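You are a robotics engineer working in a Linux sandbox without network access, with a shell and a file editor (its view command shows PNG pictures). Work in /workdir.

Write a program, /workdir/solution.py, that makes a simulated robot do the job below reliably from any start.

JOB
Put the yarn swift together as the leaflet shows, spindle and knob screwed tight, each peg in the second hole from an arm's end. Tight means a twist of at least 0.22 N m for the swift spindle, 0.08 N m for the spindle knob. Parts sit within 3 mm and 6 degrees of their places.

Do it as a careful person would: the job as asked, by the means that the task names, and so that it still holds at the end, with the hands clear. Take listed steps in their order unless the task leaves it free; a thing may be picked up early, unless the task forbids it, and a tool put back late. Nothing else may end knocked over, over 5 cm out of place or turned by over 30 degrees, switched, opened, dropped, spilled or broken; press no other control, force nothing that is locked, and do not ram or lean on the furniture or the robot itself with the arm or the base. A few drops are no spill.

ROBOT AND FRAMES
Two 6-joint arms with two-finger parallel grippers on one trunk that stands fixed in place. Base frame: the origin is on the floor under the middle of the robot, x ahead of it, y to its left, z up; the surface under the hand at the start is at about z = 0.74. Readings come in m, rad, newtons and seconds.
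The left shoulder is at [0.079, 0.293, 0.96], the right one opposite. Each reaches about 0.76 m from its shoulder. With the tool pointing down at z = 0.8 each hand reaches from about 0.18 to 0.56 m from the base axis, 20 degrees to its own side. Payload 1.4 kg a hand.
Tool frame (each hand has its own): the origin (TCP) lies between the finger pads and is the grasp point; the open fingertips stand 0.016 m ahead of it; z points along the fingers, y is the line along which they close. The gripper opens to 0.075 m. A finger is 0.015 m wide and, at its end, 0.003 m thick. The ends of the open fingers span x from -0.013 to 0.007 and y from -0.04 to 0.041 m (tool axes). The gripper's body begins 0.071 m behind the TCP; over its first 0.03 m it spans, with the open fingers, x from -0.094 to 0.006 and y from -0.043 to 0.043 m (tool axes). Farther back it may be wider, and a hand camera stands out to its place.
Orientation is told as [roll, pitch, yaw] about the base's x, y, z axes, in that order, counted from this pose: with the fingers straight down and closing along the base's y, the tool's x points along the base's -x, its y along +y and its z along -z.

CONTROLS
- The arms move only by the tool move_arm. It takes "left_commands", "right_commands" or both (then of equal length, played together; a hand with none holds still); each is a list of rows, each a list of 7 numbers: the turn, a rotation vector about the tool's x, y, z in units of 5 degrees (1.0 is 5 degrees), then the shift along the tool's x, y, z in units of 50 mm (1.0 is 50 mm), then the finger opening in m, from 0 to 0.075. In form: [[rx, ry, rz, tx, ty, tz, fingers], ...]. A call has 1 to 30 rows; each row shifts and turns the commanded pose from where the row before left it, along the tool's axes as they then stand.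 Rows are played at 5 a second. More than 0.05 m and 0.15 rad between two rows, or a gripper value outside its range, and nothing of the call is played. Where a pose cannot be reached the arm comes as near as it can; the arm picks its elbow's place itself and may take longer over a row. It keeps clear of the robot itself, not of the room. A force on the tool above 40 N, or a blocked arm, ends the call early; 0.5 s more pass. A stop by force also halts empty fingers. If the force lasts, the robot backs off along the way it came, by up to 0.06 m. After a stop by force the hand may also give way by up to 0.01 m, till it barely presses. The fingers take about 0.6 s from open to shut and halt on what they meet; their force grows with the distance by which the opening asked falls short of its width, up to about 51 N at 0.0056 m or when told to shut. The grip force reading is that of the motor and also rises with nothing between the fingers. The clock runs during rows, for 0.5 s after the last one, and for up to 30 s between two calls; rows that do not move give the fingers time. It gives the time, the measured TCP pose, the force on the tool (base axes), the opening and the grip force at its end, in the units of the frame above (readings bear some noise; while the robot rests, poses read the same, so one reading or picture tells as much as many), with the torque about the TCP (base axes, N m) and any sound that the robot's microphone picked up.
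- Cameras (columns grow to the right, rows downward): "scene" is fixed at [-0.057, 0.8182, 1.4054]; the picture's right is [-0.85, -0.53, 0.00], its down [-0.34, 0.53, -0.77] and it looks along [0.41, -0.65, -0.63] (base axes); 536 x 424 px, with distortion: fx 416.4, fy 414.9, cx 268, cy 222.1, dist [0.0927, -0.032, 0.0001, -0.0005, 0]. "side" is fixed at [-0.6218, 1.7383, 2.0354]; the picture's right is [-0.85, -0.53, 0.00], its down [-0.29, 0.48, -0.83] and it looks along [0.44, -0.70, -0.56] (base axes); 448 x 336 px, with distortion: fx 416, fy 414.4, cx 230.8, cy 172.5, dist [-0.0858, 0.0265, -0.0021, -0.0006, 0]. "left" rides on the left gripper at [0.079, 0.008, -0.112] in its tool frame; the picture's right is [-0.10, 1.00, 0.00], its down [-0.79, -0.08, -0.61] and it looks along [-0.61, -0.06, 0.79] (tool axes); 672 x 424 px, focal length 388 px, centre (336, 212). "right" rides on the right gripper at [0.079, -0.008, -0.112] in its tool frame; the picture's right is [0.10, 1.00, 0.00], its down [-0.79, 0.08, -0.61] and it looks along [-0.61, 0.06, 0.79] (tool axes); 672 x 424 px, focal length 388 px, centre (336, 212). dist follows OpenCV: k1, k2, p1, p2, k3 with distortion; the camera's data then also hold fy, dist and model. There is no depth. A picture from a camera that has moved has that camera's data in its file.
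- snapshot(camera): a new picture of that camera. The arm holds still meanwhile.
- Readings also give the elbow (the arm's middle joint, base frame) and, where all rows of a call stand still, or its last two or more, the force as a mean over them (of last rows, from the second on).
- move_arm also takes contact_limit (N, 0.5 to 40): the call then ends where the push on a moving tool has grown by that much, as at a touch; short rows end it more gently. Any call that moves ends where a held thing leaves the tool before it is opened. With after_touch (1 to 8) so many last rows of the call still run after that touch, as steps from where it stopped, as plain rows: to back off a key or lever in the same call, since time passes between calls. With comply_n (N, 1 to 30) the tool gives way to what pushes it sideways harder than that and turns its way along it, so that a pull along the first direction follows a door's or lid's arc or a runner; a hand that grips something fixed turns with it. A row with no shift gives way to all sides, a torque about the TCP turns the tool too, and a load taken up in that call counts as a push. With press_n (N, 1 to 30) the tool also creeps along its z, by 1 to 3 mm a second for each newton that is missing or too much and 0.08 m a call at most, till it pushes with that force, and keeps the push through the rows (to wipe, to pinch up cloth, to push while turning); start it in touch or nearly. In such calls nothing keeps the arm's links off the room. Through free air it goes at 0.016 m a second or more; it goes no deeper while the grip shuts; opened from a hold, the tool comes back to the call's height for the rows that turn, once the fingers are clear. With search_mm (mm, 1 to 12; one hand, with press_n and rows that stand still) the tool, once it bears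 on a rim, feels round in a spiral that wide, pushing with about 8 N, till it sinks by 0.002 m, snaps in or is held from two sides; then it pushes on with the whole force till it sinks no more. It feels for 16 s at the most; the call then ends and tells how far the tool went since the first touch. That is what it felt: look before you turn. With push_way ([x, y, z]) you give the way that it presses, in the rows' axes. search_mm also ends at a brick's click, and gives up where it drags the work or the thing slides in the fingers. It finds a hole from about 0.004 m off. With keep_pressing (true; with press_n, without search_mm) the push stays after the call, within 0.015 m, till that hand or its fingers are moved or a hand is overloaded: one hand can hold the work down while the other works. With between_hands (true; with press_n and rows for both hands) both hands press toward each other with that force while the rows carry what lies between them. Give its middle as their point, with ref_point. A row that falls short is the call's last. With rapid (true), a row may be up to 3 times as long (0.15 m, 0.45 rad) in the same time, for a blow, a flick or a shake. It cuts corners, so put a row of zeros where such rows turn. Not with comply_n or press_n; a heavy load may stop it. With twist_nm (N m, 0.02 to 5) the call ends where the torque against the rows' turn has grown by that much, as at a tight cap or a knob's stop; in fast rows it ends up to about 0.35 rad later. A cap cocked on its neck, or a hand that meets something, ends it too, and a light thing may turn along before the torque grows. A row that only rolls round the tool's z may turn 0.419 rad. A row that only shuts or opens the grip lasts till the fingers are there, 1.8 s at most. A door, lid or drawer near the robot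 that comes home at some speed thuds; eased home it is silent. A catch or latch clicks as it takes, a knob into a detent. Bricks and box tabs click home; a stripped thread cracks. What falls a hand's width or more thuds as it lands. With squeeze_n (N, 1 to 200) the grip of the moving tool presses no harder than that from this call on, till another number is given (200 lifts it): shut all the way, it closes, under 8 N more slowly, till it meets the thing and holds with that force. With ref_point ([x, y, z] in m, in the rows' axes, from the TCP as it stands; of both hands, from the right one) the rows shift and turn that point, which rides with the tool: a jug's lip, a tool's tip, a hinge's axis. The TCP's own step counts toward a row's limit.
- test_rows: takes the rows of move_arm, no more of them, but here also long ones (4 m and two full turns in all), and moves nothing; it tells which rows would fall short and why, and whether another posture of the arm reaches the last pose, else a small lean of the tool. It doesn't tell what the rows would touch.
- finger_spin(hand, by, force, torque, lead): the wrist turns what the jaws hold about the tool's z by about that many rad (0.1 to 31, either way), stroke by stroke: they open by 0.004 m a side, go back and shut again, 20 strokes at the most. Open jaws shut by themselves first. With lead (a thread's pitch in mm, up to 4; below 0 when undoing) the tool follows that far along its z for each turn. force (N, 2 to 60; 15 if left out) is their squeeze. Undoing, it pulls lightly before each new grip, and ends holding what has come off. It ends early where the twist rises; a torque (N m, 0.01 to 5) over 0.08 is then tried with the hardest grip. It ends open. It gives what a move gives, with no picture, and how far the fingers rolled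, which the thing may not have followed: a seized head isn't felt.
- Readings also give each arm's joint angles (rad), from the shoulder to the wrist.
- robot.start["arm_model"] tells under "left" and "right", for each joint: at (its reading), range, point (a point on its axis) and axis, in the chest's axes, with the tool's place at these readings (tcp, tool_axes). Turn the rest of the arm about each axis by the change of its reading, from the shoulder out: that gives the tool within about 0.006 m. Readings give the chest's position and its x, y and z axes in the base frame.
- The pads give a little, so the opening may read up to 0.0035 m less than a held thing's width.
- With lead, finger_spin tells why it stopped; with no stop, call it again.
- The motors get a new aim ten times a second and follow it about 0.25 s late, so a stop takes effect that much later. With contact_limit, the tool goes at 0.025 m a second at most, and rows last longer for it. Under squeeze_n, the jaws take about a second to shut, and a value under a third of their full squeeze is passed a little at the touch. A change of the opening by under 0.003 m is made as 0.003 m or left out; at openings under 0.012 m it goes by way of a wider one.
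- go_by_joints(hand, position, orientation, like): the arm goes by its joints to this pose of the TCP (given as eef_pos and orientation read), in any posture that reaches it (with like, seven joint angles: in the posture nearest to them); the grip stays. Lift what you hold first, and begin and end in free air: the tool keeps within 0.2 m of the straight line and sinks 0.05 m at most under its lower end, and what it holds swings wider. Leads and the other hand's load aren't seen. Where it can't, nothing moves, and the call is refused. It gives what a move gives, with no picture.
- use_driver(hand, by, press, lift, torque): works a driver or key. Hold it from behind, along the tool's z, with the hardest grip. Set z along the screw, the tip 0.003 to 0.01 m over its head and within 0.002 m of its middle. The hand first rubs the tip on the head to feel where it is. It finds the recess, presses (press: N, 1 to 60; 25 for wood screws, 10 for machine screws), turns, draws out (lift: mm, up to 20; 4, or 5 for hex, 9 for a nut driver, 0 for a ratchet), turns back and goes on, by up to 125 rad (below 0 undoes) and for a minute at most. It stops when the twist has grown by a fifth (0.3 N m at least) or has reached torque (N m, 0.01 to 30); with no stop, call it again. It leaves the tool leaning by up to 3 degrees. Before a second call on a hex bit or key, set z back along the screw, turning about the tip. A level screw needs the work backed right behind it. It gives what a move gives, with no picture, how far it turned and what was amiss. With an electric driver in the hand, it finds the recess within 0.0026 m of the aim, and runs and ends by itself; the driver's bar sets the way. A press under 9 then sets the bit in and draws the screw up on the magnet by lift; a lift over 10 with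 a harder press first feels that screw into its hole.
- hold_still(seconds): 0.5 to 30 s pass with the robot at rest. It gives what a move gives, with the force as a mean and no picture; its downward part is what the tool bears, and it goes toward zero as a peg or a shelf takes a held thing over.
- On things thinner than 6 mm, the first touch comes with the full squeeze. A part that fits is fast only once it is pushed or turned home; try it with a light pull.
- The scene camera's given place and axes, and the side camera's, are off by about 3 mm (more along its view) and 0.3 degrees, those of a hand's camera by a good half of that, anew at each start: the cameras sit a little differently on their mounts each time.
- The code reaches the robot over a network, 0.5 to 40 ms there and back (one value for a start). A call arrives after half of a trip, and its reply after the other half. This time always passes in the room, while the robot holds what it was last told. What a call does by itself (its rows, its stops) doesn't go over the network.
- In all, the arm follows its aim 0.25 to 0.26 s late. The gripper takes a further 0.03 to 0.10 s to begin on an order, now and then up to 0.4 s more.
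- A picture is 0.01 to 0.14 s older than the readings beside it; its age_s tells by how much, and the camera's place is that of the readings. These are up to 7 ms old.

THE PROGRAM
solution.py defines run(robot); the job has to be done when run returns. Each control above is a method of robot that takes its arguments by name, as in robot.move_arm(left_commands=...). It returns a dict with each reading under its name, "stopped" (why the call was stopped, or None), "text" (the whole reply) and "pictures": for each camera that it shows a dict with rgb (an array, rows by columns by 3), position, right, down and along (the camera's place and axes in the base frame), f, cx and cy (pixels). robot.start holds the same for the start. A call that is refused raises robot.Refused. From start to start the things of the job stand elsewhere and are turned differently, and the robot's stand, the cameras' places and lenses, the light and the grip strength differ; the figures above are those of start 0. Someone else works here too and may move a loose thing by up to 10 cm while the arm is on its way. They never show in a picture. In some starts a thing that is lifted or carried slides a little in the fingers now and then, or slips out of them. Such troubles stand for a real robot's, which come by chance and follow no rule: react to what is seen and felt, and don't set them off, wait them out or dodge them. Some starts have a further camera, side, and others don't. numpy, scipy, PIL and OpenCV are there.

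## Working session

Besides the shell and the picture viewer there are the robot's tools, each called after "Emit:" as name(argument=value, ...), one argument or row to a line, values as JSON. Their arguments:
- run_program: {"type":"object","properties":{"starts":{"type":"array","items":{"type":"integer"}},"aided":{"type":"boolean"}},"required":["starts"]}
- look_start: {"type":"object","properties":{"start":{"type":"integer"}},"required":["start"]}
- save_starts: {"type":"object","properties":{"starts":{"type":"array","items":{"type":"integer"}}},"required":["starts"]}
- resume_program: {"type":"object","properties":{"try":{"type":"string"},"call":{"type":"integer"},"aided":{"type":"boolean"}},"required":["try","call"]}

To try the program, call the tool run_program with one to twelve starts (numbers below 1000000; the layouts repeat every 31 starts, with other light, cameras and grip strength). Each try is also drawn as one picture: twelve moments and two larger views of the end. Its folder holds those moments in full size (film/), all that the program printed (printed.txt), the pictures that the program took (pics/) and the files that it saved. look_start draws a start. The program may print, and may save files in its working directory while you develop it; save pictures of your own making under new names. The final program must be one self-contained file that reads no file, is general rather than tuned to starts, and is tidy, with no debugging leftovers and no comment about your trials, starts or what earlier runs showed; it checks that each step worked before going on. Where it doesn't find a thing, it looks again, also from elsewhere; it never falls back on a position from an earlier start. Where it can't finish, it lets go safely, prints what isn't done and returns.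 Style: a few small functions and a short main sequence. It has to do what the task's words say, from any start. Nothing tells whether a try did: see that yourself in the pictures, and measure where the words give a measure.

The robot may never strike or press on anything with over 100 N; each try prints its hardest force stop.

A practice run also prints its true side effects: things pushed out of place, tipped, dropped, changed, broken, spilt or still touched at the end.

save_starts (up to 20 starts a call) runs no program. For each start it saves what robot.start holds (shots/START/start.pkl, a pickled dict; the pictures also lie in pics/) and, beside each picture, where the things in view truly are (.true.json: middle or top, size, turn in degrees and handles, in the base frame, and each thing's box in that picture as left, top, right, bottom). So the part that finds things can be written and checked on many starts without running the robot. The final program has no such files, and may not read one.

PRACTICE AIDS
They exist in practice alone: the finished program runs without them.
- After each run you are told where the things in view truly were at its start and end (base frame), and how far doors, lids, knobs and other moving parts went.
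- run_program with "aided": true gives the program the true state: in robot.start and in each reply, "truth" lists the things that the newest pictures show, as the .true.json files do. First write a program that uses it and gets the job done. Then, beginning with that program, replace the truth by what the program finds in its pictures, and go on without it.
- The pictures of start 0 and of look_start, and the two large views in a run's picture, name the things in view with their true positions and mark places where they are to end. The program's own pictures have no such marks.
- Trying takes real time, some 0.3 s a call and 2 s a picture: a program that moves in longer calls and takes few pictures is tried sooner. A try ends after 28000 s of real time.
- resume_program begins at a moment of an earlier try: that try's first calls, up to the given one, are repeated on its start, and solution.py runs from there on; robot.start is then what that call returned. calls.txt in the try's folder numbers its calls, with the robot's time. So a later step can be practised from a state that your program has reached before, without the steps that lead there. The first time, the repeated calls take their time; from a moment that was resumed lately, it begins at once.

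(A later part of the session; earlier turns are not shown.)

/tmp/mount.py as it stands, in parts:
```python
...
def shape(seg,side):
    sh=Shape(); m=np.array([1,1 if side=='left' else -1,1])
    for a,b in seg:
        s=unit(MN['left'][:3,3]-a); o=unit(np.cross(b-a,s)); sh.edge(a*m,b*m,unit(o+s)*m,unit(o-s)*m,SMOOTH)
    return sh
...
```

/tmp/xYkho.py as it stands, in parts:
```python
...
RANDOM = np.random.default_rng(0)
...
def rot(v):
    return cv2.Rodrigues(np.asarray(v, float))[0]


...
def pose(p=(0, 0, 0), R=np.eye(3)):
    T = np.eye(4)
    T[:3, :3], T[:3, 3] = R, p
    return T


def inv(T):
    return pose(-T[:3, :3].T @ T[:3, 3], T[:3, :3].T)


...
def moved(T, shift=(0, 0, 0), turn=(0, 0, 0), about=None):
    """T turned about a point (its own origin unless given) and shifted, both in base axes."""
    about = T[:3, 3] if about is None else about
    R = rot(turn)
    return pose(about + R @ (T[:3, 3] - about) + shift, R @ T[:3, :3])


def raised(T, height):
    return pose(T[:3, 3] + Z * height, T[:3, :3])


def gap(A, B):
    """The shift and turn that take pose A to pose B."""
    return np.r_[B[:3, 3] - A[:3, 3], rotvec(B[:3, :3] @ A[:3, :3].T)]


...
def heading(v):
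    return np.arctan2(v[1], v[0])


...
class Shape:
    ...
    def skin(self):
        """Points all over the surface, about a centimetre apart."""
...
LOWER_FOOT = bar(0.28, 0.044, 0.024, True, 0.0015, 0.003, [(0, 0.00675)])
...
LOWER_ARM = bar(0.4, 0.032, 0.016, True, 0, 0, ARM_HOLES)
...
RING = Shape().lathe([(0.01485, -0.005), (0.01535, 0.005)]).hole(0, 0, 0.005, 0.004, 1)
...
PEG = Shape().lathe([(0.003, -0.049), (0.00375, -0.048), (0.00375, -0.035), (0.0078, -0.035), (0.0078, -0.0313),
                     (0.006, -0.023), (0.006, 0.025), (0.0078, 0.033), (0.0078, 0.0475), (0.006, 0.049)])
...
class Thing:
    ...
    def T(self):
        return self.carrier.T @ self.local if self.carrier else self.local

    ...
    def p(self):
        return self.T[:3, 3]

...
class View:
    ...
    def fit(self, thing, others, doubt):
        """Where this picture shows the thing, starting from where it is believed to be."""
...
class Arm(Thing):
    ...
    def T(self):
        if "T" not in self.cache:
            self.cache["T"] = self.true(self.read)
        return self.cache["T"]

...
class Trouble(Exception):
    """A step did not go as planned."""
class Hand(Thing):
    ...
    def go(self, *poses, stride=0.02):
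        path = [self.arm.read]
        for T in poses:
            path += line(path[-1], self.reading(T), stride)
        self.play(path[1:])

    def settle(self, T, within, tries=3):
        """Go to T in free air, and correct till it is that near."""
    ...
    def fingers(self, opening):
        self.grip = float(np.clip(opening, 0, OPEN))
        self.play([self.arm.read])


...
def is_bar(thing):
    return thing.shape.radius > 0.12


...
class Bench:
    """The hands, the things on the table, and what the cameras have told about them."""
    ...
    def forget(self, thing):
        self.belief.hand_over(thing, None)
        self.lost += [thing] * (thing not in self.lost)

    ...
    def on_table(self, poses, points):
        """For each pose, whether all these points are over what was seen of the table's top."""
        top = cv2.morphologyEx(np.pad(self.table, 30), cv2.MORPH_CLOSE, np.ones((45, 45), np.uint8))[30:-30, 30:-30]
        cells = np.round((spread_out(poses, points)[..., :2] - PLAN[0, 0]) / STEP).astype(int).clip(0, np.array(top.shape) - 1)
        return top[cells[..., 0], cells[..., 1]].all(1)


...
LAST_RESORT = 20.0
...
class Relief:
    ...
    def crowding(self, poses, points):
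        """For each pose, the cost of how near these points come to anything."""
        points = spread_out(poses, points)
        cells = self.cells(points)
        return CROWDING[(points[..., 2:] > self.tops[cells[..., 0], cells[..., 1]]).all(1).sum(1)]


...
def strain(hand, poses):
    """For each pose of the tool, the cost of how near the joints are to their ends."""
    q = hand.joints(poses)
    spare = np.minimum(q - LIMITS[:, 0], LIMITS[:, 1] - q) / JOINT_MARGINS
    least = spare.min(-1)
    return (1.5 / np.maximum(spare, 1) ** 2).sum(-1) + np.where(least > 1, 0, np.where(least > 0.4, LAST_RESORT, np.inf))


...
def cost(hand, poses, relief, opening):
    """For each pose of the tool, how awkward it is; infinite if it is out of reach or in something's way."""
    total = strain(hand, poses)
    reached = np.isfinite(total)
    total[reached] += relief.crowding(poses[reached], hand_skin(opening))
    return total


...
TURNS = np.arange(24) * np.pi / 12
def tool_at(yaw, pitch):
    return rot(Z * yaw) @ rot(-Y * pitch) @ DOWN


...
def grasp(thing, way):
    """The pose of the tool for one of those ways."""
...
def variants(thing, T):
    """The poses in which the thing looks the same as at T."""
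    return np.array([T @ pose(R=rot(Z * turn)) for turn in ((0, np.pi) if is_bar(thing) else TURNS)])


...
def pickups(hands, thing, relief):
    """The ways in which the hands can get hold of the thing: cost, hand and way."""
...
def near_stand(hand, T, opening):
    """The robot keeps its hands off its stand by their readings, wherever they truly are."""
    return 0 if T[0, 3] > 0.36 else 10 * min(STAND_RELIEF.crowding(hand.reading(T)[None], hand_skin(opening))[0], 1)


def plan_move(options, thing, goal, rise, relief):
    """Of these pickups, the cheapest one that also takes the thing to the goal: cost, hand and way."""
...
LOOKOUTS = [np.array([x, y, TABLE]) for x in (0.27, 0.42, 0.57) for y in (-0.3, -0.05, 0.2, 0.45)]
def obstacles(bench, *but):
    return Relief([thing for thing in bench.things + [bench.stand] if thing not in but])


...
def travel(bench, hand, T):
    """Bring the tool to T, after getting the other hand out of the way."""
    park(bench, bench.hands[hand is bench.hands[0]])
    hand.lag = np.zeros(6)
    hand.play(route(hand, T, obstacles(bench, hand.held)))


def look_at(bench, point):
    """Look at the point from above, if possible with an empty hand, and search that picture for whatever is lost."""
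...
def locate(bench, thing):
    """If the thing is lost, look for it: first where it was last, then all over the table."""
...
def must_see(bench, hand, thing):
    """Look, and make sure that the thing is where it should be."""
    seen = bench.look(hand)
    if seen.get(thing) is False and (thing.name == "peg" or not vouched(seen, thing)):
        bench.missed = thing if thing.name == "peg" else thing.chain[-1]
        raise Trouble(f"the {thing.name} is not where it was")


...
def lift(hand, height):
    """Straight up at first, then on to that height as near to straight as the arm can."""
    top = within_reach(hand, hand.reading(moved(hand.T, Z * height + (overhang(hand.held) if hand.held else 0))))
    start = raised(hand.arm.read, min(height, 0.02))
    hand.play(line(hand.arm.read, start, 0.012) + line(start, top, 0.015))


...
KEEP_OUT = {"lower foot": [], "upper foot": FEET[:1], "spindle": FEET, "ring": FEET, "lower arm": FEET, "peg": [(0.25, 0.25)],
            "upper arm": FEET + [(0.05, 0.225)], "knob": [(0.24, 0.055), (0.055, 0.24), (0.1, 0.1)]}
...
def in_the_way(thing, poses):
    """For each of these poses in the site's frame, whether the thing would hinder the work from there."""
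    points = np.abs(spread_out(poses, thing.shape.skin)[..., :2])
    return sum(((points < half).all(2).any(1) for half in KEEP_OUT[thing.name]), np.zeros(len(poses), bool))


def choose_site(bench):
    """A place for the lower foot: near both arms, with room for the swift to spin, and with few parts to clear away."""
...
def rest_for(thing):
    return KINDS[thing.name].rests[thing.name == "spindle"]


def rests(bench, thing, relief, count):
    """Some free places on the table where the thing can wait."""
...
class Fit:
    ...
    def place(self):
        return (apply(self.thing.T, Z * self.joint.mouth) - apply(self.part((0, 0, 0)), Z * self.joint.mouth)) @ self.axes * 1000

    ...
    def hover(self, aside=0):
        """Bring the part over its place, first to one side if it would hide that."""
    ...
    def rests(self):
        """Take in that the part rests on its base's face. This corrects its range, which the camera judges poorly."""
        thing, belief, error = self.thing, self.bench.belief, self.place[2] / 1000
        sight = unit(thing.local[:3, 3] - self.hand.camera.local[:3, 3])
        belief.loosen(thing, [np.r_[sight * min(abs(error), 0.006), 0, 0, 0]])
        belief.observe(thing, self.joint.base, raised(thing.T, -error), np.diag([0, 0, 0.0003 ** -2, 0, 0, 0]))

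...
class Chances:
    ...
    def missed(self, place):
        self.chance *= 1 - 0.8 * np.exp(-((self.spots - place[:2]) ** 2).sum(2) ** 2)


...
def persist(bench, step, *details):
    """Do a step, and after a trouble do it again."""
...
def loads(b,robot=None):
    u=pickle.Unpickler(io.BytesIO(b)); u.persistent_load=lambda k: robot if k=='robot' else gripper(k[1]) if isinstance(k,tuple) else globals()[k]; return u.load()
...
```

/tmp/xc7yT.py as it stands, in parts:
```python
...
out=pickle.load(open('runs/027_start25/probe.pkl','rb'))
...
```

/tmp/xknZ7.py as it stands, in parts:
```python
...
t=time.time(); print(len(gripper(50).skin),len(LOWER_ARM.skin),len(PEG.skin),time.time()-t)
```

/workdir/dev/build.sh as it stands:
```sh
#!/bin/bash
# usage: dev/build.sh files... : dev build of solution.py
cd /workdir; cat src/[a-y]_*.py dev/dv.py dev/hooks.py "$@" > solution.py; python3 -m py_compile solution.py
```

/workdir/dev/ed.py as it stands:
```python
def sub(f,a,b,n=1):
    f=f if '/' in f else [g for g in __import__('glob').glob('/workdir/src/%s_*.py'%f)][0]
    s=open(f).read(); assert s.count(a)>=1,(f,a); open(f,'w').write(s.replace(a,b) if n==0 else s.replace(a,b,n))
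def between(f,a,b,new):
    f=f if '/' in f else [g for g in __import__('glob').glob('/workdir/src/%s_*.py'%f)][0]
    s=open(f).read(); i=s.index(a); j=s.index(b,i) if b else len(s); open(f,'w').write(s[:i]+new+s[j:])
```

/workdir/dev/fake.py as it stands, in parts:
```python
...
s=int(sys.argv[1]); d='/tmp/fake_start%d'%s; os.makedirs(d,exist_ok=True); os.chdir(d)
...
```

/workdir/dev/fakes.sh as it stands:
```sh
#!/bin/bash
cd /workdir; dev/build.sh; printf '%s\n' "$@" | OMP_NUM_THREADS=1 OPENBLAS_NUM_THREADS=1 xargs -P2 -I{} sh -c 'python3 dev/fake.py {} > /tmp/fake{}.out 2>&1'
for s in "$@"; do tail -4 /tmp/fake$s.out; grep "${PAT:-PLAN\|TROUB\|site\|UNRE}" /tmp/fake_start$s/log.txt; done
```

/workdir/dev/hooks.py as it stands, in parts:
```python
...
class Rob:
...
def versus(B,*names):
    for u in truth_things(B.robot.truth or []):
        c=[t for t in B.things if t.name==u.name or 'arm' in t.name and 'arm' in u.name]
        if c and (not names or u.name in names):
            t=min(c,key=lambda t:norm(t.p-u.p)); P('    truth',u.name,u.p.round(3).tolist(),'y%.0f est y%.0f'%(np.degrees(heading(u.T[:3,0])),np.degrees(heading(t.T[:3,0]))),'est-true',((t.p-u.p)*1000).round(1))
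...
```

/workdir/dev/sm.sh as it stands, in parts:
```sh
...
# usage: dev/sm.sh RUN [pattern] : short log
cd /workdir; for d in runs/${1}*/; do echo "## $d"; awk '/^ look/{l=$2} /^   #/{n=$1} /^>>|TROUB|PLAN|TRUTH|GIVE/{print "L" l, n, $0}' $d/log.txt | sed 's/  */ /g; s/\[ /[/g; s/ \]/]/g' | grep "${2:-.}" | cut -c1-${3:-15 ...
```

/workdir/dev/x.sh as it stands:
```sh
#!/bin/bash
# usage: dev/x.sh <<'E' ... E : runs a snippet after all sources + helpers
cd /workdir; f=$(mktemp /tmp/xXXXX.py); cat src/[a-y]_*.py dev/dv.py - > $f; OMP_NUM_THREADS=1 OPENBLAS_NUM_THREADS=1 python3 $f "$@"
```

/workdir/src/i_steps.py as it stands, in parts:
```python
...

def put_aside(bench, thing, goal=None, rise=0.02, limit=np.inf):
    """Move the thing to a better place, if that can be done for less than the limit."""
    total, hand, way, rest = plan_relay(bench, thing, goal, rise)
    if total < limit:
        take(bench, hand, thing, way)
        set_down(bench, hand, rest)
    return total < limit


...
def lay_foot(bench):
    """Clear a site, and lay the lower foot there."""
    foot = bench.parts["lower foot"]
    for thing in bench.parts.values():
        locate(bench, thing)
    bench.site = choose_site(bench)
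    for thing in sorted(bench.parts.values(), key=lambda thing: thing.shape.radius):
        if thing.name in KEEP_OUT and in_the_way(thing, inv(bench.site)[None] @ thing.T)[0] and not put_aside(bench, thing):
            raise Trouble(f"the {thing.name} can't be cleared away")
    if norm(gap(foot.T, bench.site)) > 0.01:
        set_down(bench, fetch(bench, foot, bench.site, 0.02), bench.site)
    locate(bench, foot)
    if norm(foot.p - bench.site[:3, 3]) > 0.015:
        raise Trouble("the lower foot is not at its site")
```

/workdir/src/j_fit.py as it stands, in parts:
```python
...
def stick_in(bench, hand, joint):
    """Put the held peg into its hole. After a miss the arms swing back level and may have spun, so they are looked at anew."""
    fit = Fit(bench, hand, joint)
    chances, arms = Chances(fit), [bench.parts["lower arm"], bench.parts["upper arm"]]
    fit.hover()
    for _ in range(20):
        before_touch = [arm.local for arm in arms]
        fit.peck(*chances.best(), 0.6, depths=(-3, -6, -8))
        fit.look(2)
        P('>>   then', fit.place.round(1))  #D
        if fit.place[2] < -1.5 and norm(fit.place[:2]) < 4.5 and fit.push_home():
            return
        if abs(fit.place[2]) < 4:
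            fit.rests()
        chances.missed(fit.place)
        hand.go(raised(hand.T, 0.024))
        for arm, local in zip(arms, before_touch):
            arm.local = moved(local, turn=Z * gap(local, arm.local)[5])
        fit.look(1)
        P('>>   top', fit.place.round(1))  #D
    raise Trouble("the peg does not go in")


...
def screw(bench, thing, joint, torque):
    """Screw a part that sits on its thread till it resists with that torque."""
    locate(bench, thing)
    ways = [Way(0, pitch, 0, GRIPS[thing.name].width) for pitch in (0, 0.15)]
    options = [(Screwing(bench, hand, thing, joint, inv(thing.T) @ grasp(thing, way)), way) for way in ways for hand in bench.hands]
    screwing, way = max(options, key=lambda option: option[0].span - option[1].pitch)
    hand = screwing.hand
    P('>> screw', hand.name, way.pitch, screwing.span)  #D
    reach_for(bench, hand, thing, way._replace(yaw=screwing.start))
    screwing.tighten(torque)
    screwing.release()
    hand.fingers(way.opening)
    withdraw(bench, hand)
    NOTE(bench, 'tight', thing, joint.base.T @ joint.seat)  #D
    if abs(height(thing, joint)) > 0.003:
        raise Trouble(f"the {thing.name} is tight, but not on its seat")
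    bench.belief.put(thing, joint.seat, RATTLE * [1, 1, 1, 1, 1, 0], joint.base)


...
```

```bash
cd /workdir; for s in 1 8 13 20 21 22 23 26 29 30 112; do echo "$s $(grep 'PLAN upper foot' runs/026_start$s/log.txt | tail -1 | cut -c16-70) $(grep '>> fit upper foot' runs/026_start$s/log.txt | tail -1 | cut -c19-30) $(grep '>> lap' runs/026_start$s/log.txt | sed 's/>> lap//' | tr -s ' ' | tr '\n' ' ')"; done; awk '/>> fit upper foot/{f=1} f&&n++<42' runs/026_start29/log.txt | cut -c1-150
```

```text
1  1.4 left [0.   0.3  0.05 0.04 0.  ] left 0.3 [0. 1 [-1.2 -8.1 -7.9] 2 [ 0.6 0.1 -20.4] 
8  1.6 left [0.   0.3  0.05 0.04 0.  ] left 0.3 [0. 1 [-0.8 -7.4 -7.4] 2 [ 0.5 0.1 -20.3] 
13  1.3 left [0.   0.3  0.05 0.04 0.  ] left 0.3 [ 0 1 [-1. -8.6 -4.7] 1 [ -2.9 -10.2 -7. ] 2 [ 1.4 -0.8 -10.8] 1 [-1.1 -8.3 -6.8] 2 [ 0.9 -0.2 -21.4] 
20  1.4 left [0.   0.3  0.05 0.04 0.  ] left 0.29 [  1 [-1.2 -9.1 -6.8] 2 [ 1.2 -0. -10.6] 1 [ -1. -10.7 -6.9] 2 [ 0.4 -0.2 -20.9] 
21  1.5 left [0.   0.3  0.05 0.04 0.  ] left 0.3 [ 0 1 [ 0.1 -10. -6.6] 2 [ 0.7 -0. -21.4] 
22  1.8 left [0.   0.3  0.05 0.04 0.  ] left 0.3 [ 0 1 [-1.5 -7.5 -6.7] 2 [-0.6 0.1 -9.2] 1 [ 0.5 -7.9 -11.4] 2 [ 0.1 0.1 -20.3] 
23  1.7 left [0.   0.3  0.05 0.04 0.  ] left 0.3 [ 0 1 [-1.8 -8.5 -5.9] 2 [ 0.4 0.4 -20.8] 
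26  1.5 left [0.   0.3  0.05 0.04 0.  ] left 0.29 [  1 [ -0.6 -9.4 -10.9] 2 [ 0.8 -0.4 -21.3] 
29  4.0 left [0.   0.9  0.07 0.04 0.  ] left 0.85 [  1 [ -1.6 -7.5 -13. ] 2 [ -2.1 5.8 -12.2] 1 [ 0.9 -7.2 -3.9] 1 [ 0.4 -6.9 -6.2] 2 [ 0.1 -0.2 -17.4] 1 [ -1.7 -12.2 -11.9] 2 [ 0.1 2.2 -12.6] 1 [ -1.8 -7. -13.1] 2 [ -0.1 0.6 -20.1] 
30  1.6 left [3.14 0.3  0.05 0.04 0.  ] left 0.3 [0. 1 [-1.3 -7.7 -7.4] 2 [ 0.5 0.2 -19. ] 
112  1.6 left [3.14 0.15 0.05 0.04 0.  ] left 0.16 [0 1 [-2.2 -7.8 -6.8] 2 [ 1.2 3.2 -11.3] 1 [-1.1 -8.4 -7.5] 2 [ 0.7 -0.1 -21.4] 
>> fit upper foot left 0.89 [ 0.53  0.68  2.03 -0.1   0.87 -0.8 ]
   #57 111.3s l 30r  [0.4291, 0.1157, 0.8538] F [0.6, 0.5, -1.7] M [-0.07, -0.07, 0.02] g 0.0437 55 
   #58 114.6s l 14r  [0.3665, 0.0078, 0.7918] F [-0.3, -0.2, -1.7] M [-0.11, 0.0, 0.02] g 0.0437 55 
 look 20 left block(-1,1,-3|0.2) Ufoot peg peg Lfoot. ring(0,0,0|0.6) peg peg.
   #60 116.3s l 1r  [0.3783, 0.0044, 0.7825] F [0.2, 0.2, -2.2] M [-0.12, 0.08, 0.01] g 0.0437 55 
 look 21 left block Ufoot Lfoot. ring peg peg peg. peg.
   #62 119.2s l 8r  [0.3902, 0.0118, 0.7706] F [-1.8, 2.4, 0.9] M [0.02, -0.04, -0.02] g 0.0437 55 
>> lap1 [ -1.6  -7.5 -13. ]
   #63 121.4s l 8r  [0.4031, 0.012, 0.7707] F [2.3, 1.0, 5.5] M [0.63, 0.27, -0.03] g 0.0439 55 
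 look 22 left Lfoot(-0,-0,-1|1.4) Ufoot! block ring. peg peg. peg. Ufoot!
>> lap2 [ -2.1   5.8 -12.2]
   #65 124.6s l 5r  [0.3744, 0.0065, 0.7893] F [1.9, -0.7, -1.2] M [-0.15, 0.06, -0.07] g 0.0437 55 
 look 23 left block Ufoot! ring peg peg Lfoot. peg. peg. Ufoot!
   #67 126.6s l 1r  [0.3838, 0.0036, 0.7861] F [-2.6, 1.5, -1.4] M [-0.16, 0.05, -0.01] g 0.0437 55 
 look 24 left block Ufoot! ring(1,1,-0|1.0) peg(2,1,0|0.3) Lfoot. peg. peg. peg. Ufoot!
   #69 130.2s l 8r  [0.3937, 0.0096, 0.7791] F [-2.3, 0.9, 2.7] M [0.24, 0.1, 0.02] g 0.0437 55 
>> lap1 [ 0.9 -7.2 -3.9]
   #70 131.8s l 5r  [0.3735, 0.0088, 0.7891] F [2.4, -0.4, -2.9] M [-0.14, 0.03, -0.03] g 0.0437 55 
 look 25 left block(-1,-1,1|0.1) Ufoot(-1,-2,1|1.0) ring peg Lfoot. peg. peg. peg.
   #72 133.1s l 1r  [0.3837, 0.0041, 0.7866] F [0.6, 0.0, -1.1] M [-0.12, 0.03, 0.01] g 0.0437 55 
 look 26 left block(1,0,-1|0.1) Ufoot ring peg Lfoot. peg peg. peg.
   #74 135.9s l 8r  [0.3931, 0.0113, 0.7752] F [-2.2, 2.5, 2.1] M [0.14, -0.02, 0.01] g 0.0437 55 
>> lap1 [ 0.4 -6.9 -6.2]
   #75 138.1s l 8r  [0.4, 0.0123, 0.7641] F [-1.2, -0.2, -0.7] M [-0.07, 0.0, 0.22] g 0.0437 55 
 look 27 left Lfoot Ufoot ring. block peg! peg. peg!
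>> lap2 [  0.1  -0.2 -17.4]
   #77 140.9s l 6r  [0.379, 0.0085, 0.7858] F [1.6, -0.9, -2.1] M [-0.09, -0.02, -0.02] g 0.0437 55 
 look 28 left block Ufoot ring Lfoot. peg peg. peg. peg.
   #79 142.2s l 1r  [0.3857, 0.0073, 0.7836] F [-1.1, 1.1, -1.4] M [-0.14, -0.02, 0.03] g 0.0437 55 
 look 29 left block Ufoot ring(1,1,-0|0.1) Lfoot. peg peg. peg.
   #81 144.9s l 8r  [0.3893, 0.0141, 0.7676] F [-1.5, 0.7, 1.1] M [0.0, 0.04, -0.02] g 0.0437 55 
>> lap1 [ -1.7 -12.2 -11.9]
   #82 147.1s l 8r  [0.4026, 0.0152, 0.768] F [1.2, 0.3, 0.8] M [0.07, 0.01, 0.15] g 0.0439 55 
 look 30 left Lfoot(-0,3,-1|0.3) Ufoot(-0,0,0|0.7) block(-1,-1,-0|0.1) ring peg peg.
>> lap2 [  0.1   2.2 -12.6]
   #84 149.9s l 5r  [0.3724, 0.0144, 0.7868] F [1.8, -0.7, -2.7] M [-0.08, 0.02, -0.02] g 0.0437 55 
TROUBLE mount the feet do not go into each other
== checkpoint trouble_84 call 84 t 150
   #85 151.3s l 4r  [0.368, 0.0174, 0.8201] F [0.1, 0.2, -2.9] M [-0.17, -0.05, 0.01] g 0.0437 55 
>> fit upper foot left 0.85 [ 0.53  0.68  2.03 -0.1   0.93 -0.78]
   #86 153.0s l 4r  [0.3723, 0.0123, 0.7879] F [-1.0, 0.1, -1.7] M [-0.07, -0.02, 0.01] g 0.0437 55 
 look 31 left block(2,1,0|0.2) Ufoot(0,-0,-2|1.5) ring peg Lfoot. peg. peg.
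```

```bash
cd /workdir; grep -h "PLAN.*lower arm" runs/026_start8/log.txt runs/026_start20/log.txt runs/026_start13/log.txt runs/026_start26/log.txt | cut -c1-150; PYTHONPATH=dev python3 - <<'E'
from ed import *
sub('j','''    fit.hover()
    for _ in range(20):
        before_touch = [arm.local for arm in arms]
''','''    fit.hover()
    untouched = [arm.local for arm in arms]
    for _ in range(14):
''')
sub('j','''        if abs(fit.place[2]) < 4:
            fit.rests()
        chances.missed(fit.place)
        hand.go(raised(hand.T, 0.024))
        for arm, local in zip(arms, before_touch):''','''        if fit.place[2] > -4:
            fit.rests()
        chances.missed(fit.place)
        hand.go(raised(hand.T, 0.024))
        for arm, local in zip(arms, untouched):''')
sub('i','''def put_aside(bench, thing, goal=None, rise=0.02, limit=np.inf):
''','''def draw_out(bench, thing):
    """If a bar lies too near the robot's stand for a grip, hook the shut fingers behind it and pull it out."""
    if not is_bar(thing) or thing.p[0] > 0.25:
        return
    relief = obstacles(bench, thing)
    grips = pickups(bench.hands, thing, relief)
    if any(value + near_stand(hand, grasp(thing, way), way.opening) < 8 for value, hand, way in grips):
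        return
    out, (_, half_width, half_height) = thing.T[:3, 1] * np.sign(thing.T[0, 1]), thing.shape.skin.max(0)
    tip = thing.p - out * (half_width + 0.016) + Z * (half_height - 0.009)
    options = []
    for hand, turn, pitch, pull in itertools.product(bench.hands, (-1.57, 1.57), (0, 0.3, 0.6), (0.05, 0.035, 0.02)):
        R = rot(np.cross(Z, out) * 0.65) @ tool_at(heading(out) + turn, pitch)
        hook = pose(tip - 0.016 * R[:, 2], R)
        poses = np.array([moved(hook, 0.03 * (out + Z)), moved(hook, out * (pull + 0.005))])
        room = relief.crowding(moved(thing.T, out * pull)[None], thing.shape.skin)[0]
        total = cost(hand, poses, relief, 0).sum() + strain(hand, hook) + room - 50 * pull
        options.append((total, hand, hook, *poses))
    total, hand, hook, waiting, end = min(options, key=lambda option: option[0])
    P('>> draw', thing.name, hand.name, total, gap(hook, end).round(3))  #D
    if total < LAST_RESORT:
        hand.fingers(0)
        travel(bench, hand, waiting)
        must_see(bench, hand, thing)
        hand.settle(waiting, 0.003)
        hand.go(raised(hook, 0.014), hook, hook, end, stride=0.007)
        lift(hand, 0.06)
        bench.forget(thing)
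        locate(bench, thing)


def put_aside(bench, thing, goal=None, rise=0.02, limit=np.inf):
''')
sub('i','''        locate(bench, thing)
        relief = obstacles(bench, thing)
        total, hand, way = plan_move(''','''        locate(bench, thing)
        draw_out(bench, thing)
        relief = obstacles(bench, thing)
        total, hand, way = plan_move(''')
sub('i','''        if thing.name in KEEP_OUT and in_the_way(thing, inv(bench.site)[None] @ thing.T)[0] and not put_aside(bench, thing):
            raise Trouble(f"the {thing.name} can't be cleared away")
''','''        if thing.name in KEEP_OUT and in_the_way(thing, inv(bench.site)[None] @ thing.T)[0]:
            draw_out(bench, thing)
            if not put_aside(bench, thing):
                look_at(bench, LOOKOUTS[RANDOM.integers(len(LOOKOUTS))])
                raise Trouble(f"the {thing.name} can't be cleared away")
''')
E
dev/x.sh <<'E'
P=print
class Rb: _is_robot=True
B,n,_=loads(open('runs/026_start8/cp_survey.pkl','rb').read(),Rb())
B.site=choose_site(B); t=B.parts['upper arm']; relief=obstacles(B,t)
for k in range(6):
    places = RANDOM.uniform([0.24, -0.35, -np.pi], [0.6, 0.6, np.pi], (4000, 3))
    poses = np.array([pose((x, y, 0), rot(Z * yaw)) @ rest_for(t) for x, y, yaw in places])
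    a=B.on_table(poses, 1.1 * t.shape.skin[::3]); b=~in_the_way(t, inv(B.site) @ poses); c=relief.crowding(poses[a&b],t.shape.skin)
    print(a.sum(),(a&b).sum(),[(c<=v).sum() for v in (0,.15,.6,2)])
E
```

```text
PLAN lower arm 11.1 left [3.14 0.15 0.04 0.03 0.18]
PLAN relay lower arm 7.1 ('right', array([3.14, 0.3 , 0.  , 0.03, 0.18]), array([ 0.31, -0.07]))
PLAN lower arm 1.3 left [0.   0.3  0.   0.03 0.  ]
PLAN lower arm 1.0 left [0.   0.3  0.   0.03 0.  ]
PLAN lower arm 14.7 right [ 3.14  0.45 -0.1   0.03  0.18]
PLAN relay lower arm 16.4 ('right', array([ 3.14,  0.45, -0.1 ,  0.03,  0.18]), array([ 0.55, -0.3 ]))
PLAN lower arm 1.5 left [0.   0.15 0.03 0.03 0.  ]
PLAN relay lower arm 1.6 ('left', array([3.14, 0.15, 0.  , 0.03, 0.  ]), array([0.25, 0.55]))
PLAN lower arm 1.3 left [3.14 0.3  0.03 0.03 0.  ]
>> site 3.0 1014 [0.39 0.12] 75
1103 272 [np.int64(0), np.int64(0), np.int64(1), np.int64(3)]
1070 226 [np.int64(1), np.int64(1), np.int64(1), np.int64(2)]
1073 267 [np.int64(0), np.int64(3), np.int64(5), np.int64(5)]
1059 261 [np.int64(1), np.int64(2), np.int64(5), np.int64(6)]
1087 223 [np.int64(0), np.int64(1), np.int64(3), np.int64(3)]
1082 260 [np.int64(1), np.int64(4), np.int64(5), np.int64(7)]
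```

```bash
cd /workdir; grep -n "def draw_out" src/i_steps.py; PYTHONPATH=dev python3 - <<'E'
from ed import *
sub('i','''    places = RANDOM.uniform([0.24, -0.35, -np.pi], [0.6, 0.6, np.pi], (4000, 3))
    poses = np.array([pose((x, y, 0), rot(Z * yaw)) @ rest_for(thing) for x, y, yaw in places])
    poses = poses[bench.on_table(poses, 1.1 * thing.shape.skin[::3]) & ~in_the_way(thing, inv(bench.site) @ poses)]
''','''    poses = variants(bench.parts["ring"], np.eye(4))[RANDOM.integers(len(TURNS), size=16000)] @ rest_for(thing)
''') if 0 else None
sub('i','''    places = RANDOM.uniform([0.24, -0.35, -np.pi], [0.6, 0.6, np.pi], (4000, 3))
    poses = np.array([pose((x, y, 0), rot(Z * yaw)) @ rest_for(thing) for x, y, yaw in places])
    poses = poses[bench.on_table(poses, 1.1 * thing.shape.skin[::3]) & ~in_the_way(thing, inv(bench.site) @ poses)]
''','''    turned = np.array([pose(R=rot(Z * yaw)) @ rest_for(thing) for yaw in RANDOM.uniform(-np.pi, np.pi, 200)])
    poses = np.tile(turned, (80 if is_bar(thing) else 20, 1, 1))
    poses[:, :2, 3] += RANDOM.uniform([0.24, -0.35], [0.6, 0.6], (len(poses), 2))
    poses = poses[bench.on_table(poses, 1.1 * thing.shape.skin[::7])]
    poses = poses[~in_the_way(thing, inv(bench.site) @ poses)]
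''')
E
sed -n 30,75p dev/fake.py; grep -n "def spread_out" -A4 src/a_geom.py; dev/x.sh <<'E'
print([len(s.skin) for s in (LOWER_ARM,LOWER_FOOT,RING,PEG)], LOWER_ARM.skin[::7].max(0),LOWER_ARM.skin[::7].min(0),LOWER_ARM.skin.max(0),LOWER_FOOT.skin.max(0))
E
```

```text
263:def draw_out(bench, thing):
def look(B,hand,*a,**k): F.B=B; return {t:True for t in B.things}
def survey(B):
    F.B=B; B.table[:]=(PLAN[...,0]>.2)&(PLAN[...,1]<.62)&(PLAN[...,1]>-.33)
    for n,T in LAY:
        if n!='peg': B.parts[n].local=T
    B.lost.clear()
_take=m.take
def take(B,hand,thing,way):
    global MOVES
    if MOVES and thing.name!='peg' and rng.random()<.25:
        rel=obstacles(B,thing)
        for _ in range(200):
            a=rng.uniform(0,6.3); T=moved(thing.T,np.r_[np.cos(a),np.sin(a),0]*rng.uniform(.05,.1),Z*rng.uniform(-.3,.3))
            if (lies(thing) or thing.name!='spindle') and rel.crowding(T[None],thing.shape.skin)[0]<1 and B.on_table(T[None],thing.shape.skin)[0] and min(norm(T[:2,3]-shoulder(k)[:2]) for k in (1,-1))<.6:
                thing.local=T; MOVES-=1; raise Trouble('moved '+thing.name)
    _take(B,hand,thing,way)
def peck(fit,u,v,gain,depths=0): fit.play([(u,v,16)],[(u,v,0 if v==6 else -3.5)]); F.t+=1.2+6*(v!=6)
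def tighten(S,torque):
    S.turn(S.span,4); S.back(); S.turn(1,4); S.thing.local=S.joint.seat; F.t+=100
m.take=take; m.survey=survey; m.Fit.peck=peck; m.Screwing.tighten=tighten; m.Hand.pushing=lambda h,T,f,p:h.reading(T)
m.Bench.look=look; m.Bench.sight=lambda *a:True
t=time.time(); m.run(F); print(s,'robot %.0f s, cpu %.0f s'%(F.t,time.time()-t))
53:def spread_out(poses, points):
54-    """The points at each of the poses."""
55-    return points @ np.swapaxes(poses[:, :3, :3], 1, 2) + poses[:, None, :3, 3]
56-
57-
[354, 414, 33, 233] [0.2  0.02 0.01] [-0.2  -0.02 -0.01] [0.2  0.02 0.01] [0.14 0.02 0.01]
```

```bash
cd /workdir; PYTHONPATH=dev python3 - <<'E'
from ed import *
sub('i','''        lift(hand, 0.06)
        bench.forget(thing)
''','''        lift(hand, 0.06)
        thing.local = moved(thing.T, gap(hook, end)[:3])
        bench.forget(thing)
''')
E
sed -i 's/^m.Bench.look=look; /m.Bench.search=lambda B:B.lost.clear(); m.Bench.look=look; /' dev/fake.py; PAT='TROUB\|UNRE\|>> draw\|PLAN.*lower\|PLAN relay' dev/fakes.sh 25 8 20 0 14 13 2>&1 | cut -c1-160
```

```text
The yarn swift is together.
25 robot 662 s, cpu 42 s
PLAN relay lower arm 1.4 ('left', array([0.  , 0.3 , 0.  , 0.03, 0.  ]), array([0.44, 0.52]))
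>> draw lower foot left -1.9934072288095934 [0.06 0.01 0.   0.   0.   0.  ]
PLAN lower foot 0.7 left [0.   0.3  0.   0.04 0.  ]
PLAN relay spindle 4.9 ('right', array([ 0.  ,  0.5 , -0.01,  0.03, -0.2 ]), array([ 0.41, -0.02]))
PLAN lower arm 1.1 left [0.   0.3  0.   0.03 0.  ]
The yarn swift is together.
8 robot 589 s, cpu 28 s
PLAN relay upper arm 1.2 ('left', array([0.  , 0.3 , 0.  , 0.03, 0.  ]), array([0.43, 0.59]))
PLAN lower foot 0.7 left [0.   0.3  0.   0.04 0.  ]
>> draw lower arm left -0.3241698514629019 [ 0.03 -0.    0.    0.    0.    0.  ]
PLAN lower arm 3.5 left [3.14 0.15 0.   0.03 0.  ]
The yarn swift is together.
20 robot 594 s, cpu 32 s
PLAN relay knob 0.8 ('left', array([5.24, 0.  , 0.  , 0.03, 0.  ]), array([0.33, 0.54]))
>> draw lower arm left -0.9362646234539972 [0.04 0.   0.   0.   0.   0.  ]
PLAN lower arm 1.9 left [3.14 0.15 0.04 0.03 0.  ]
The yarn swift is together.
0 robot 572 s, cpu 26 s
PLAN relay ring 0.8 ('left', array([6.02, 0.15, 0.  , 0.03, 0.  ]), array([0.48, 0.37]))
PLAN lower foot 0.5 left [3.14 0.3  0.   0.04 0.  ]
PLAN lower arm 2.6 left [0.   0.   0.1  0.03 0.  ]
The yarn swift is together.
14 robot 647 s, cpu 54 s
PLAN relay upper foot 1.4 ('left', array([0.  , 0.3 , 0.  , 0.04, 0.  ]), array([0.49, 0.45]))
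PLAN relay lower arm 1.4 ('left', array([0.  , 0.3 , 0.  , 0.03, 0.  ]), array([0.45, 0.56]))
PLAN lower foot 0.6 left [3.14 0.3  0.   0.04 0.  ]
PLAN relay spindle 6.3 ('right', array([0.  , 0.1 , 0.03, 0.01, 0.  ]), array([ 0.3 , -0.15]))
PLAN lower arm 1.1 left [0.   0.3  0.   0.03 0.  ]
The yarn swift is together.
13 robot 603 s, cpu 33 s
PLAN relay upper arm 0.9 ('right', array([3.14, 0.3 , 0.  , 0.03, 0.  ]), array([ 0.49, -0.27]))
PLAN lower foot 0.8 left [0.   0.3  0.   0.04 0.  ]
PLAN lower arm 1.4 left [3.14 0.15 0.03 0.03 0.  ]
```

```bash
cd /workdir; cat > exp/t_draw.py <<'E'
def run(robot):
    robot = Rob(robot); bench = Bench(robot)
    persist(bench, survey); bench.site = choose_site(bench)
    thing = min((t for t in bench.parts.values() if is_bar(t) and t.name != "leaflet"), key=lambda t: t.p[0])
    def job(bench):
        locate(bench, thing); versus(bench, thing.name)
        draw_out(bench, thing); versus(bench, thing.name)
        print(thing.name, thing.p, put_aside(bench, thing))
    persist(bench, job)
E
dev/build.sh exp/t_draw.py
```

```text
(no output)
```

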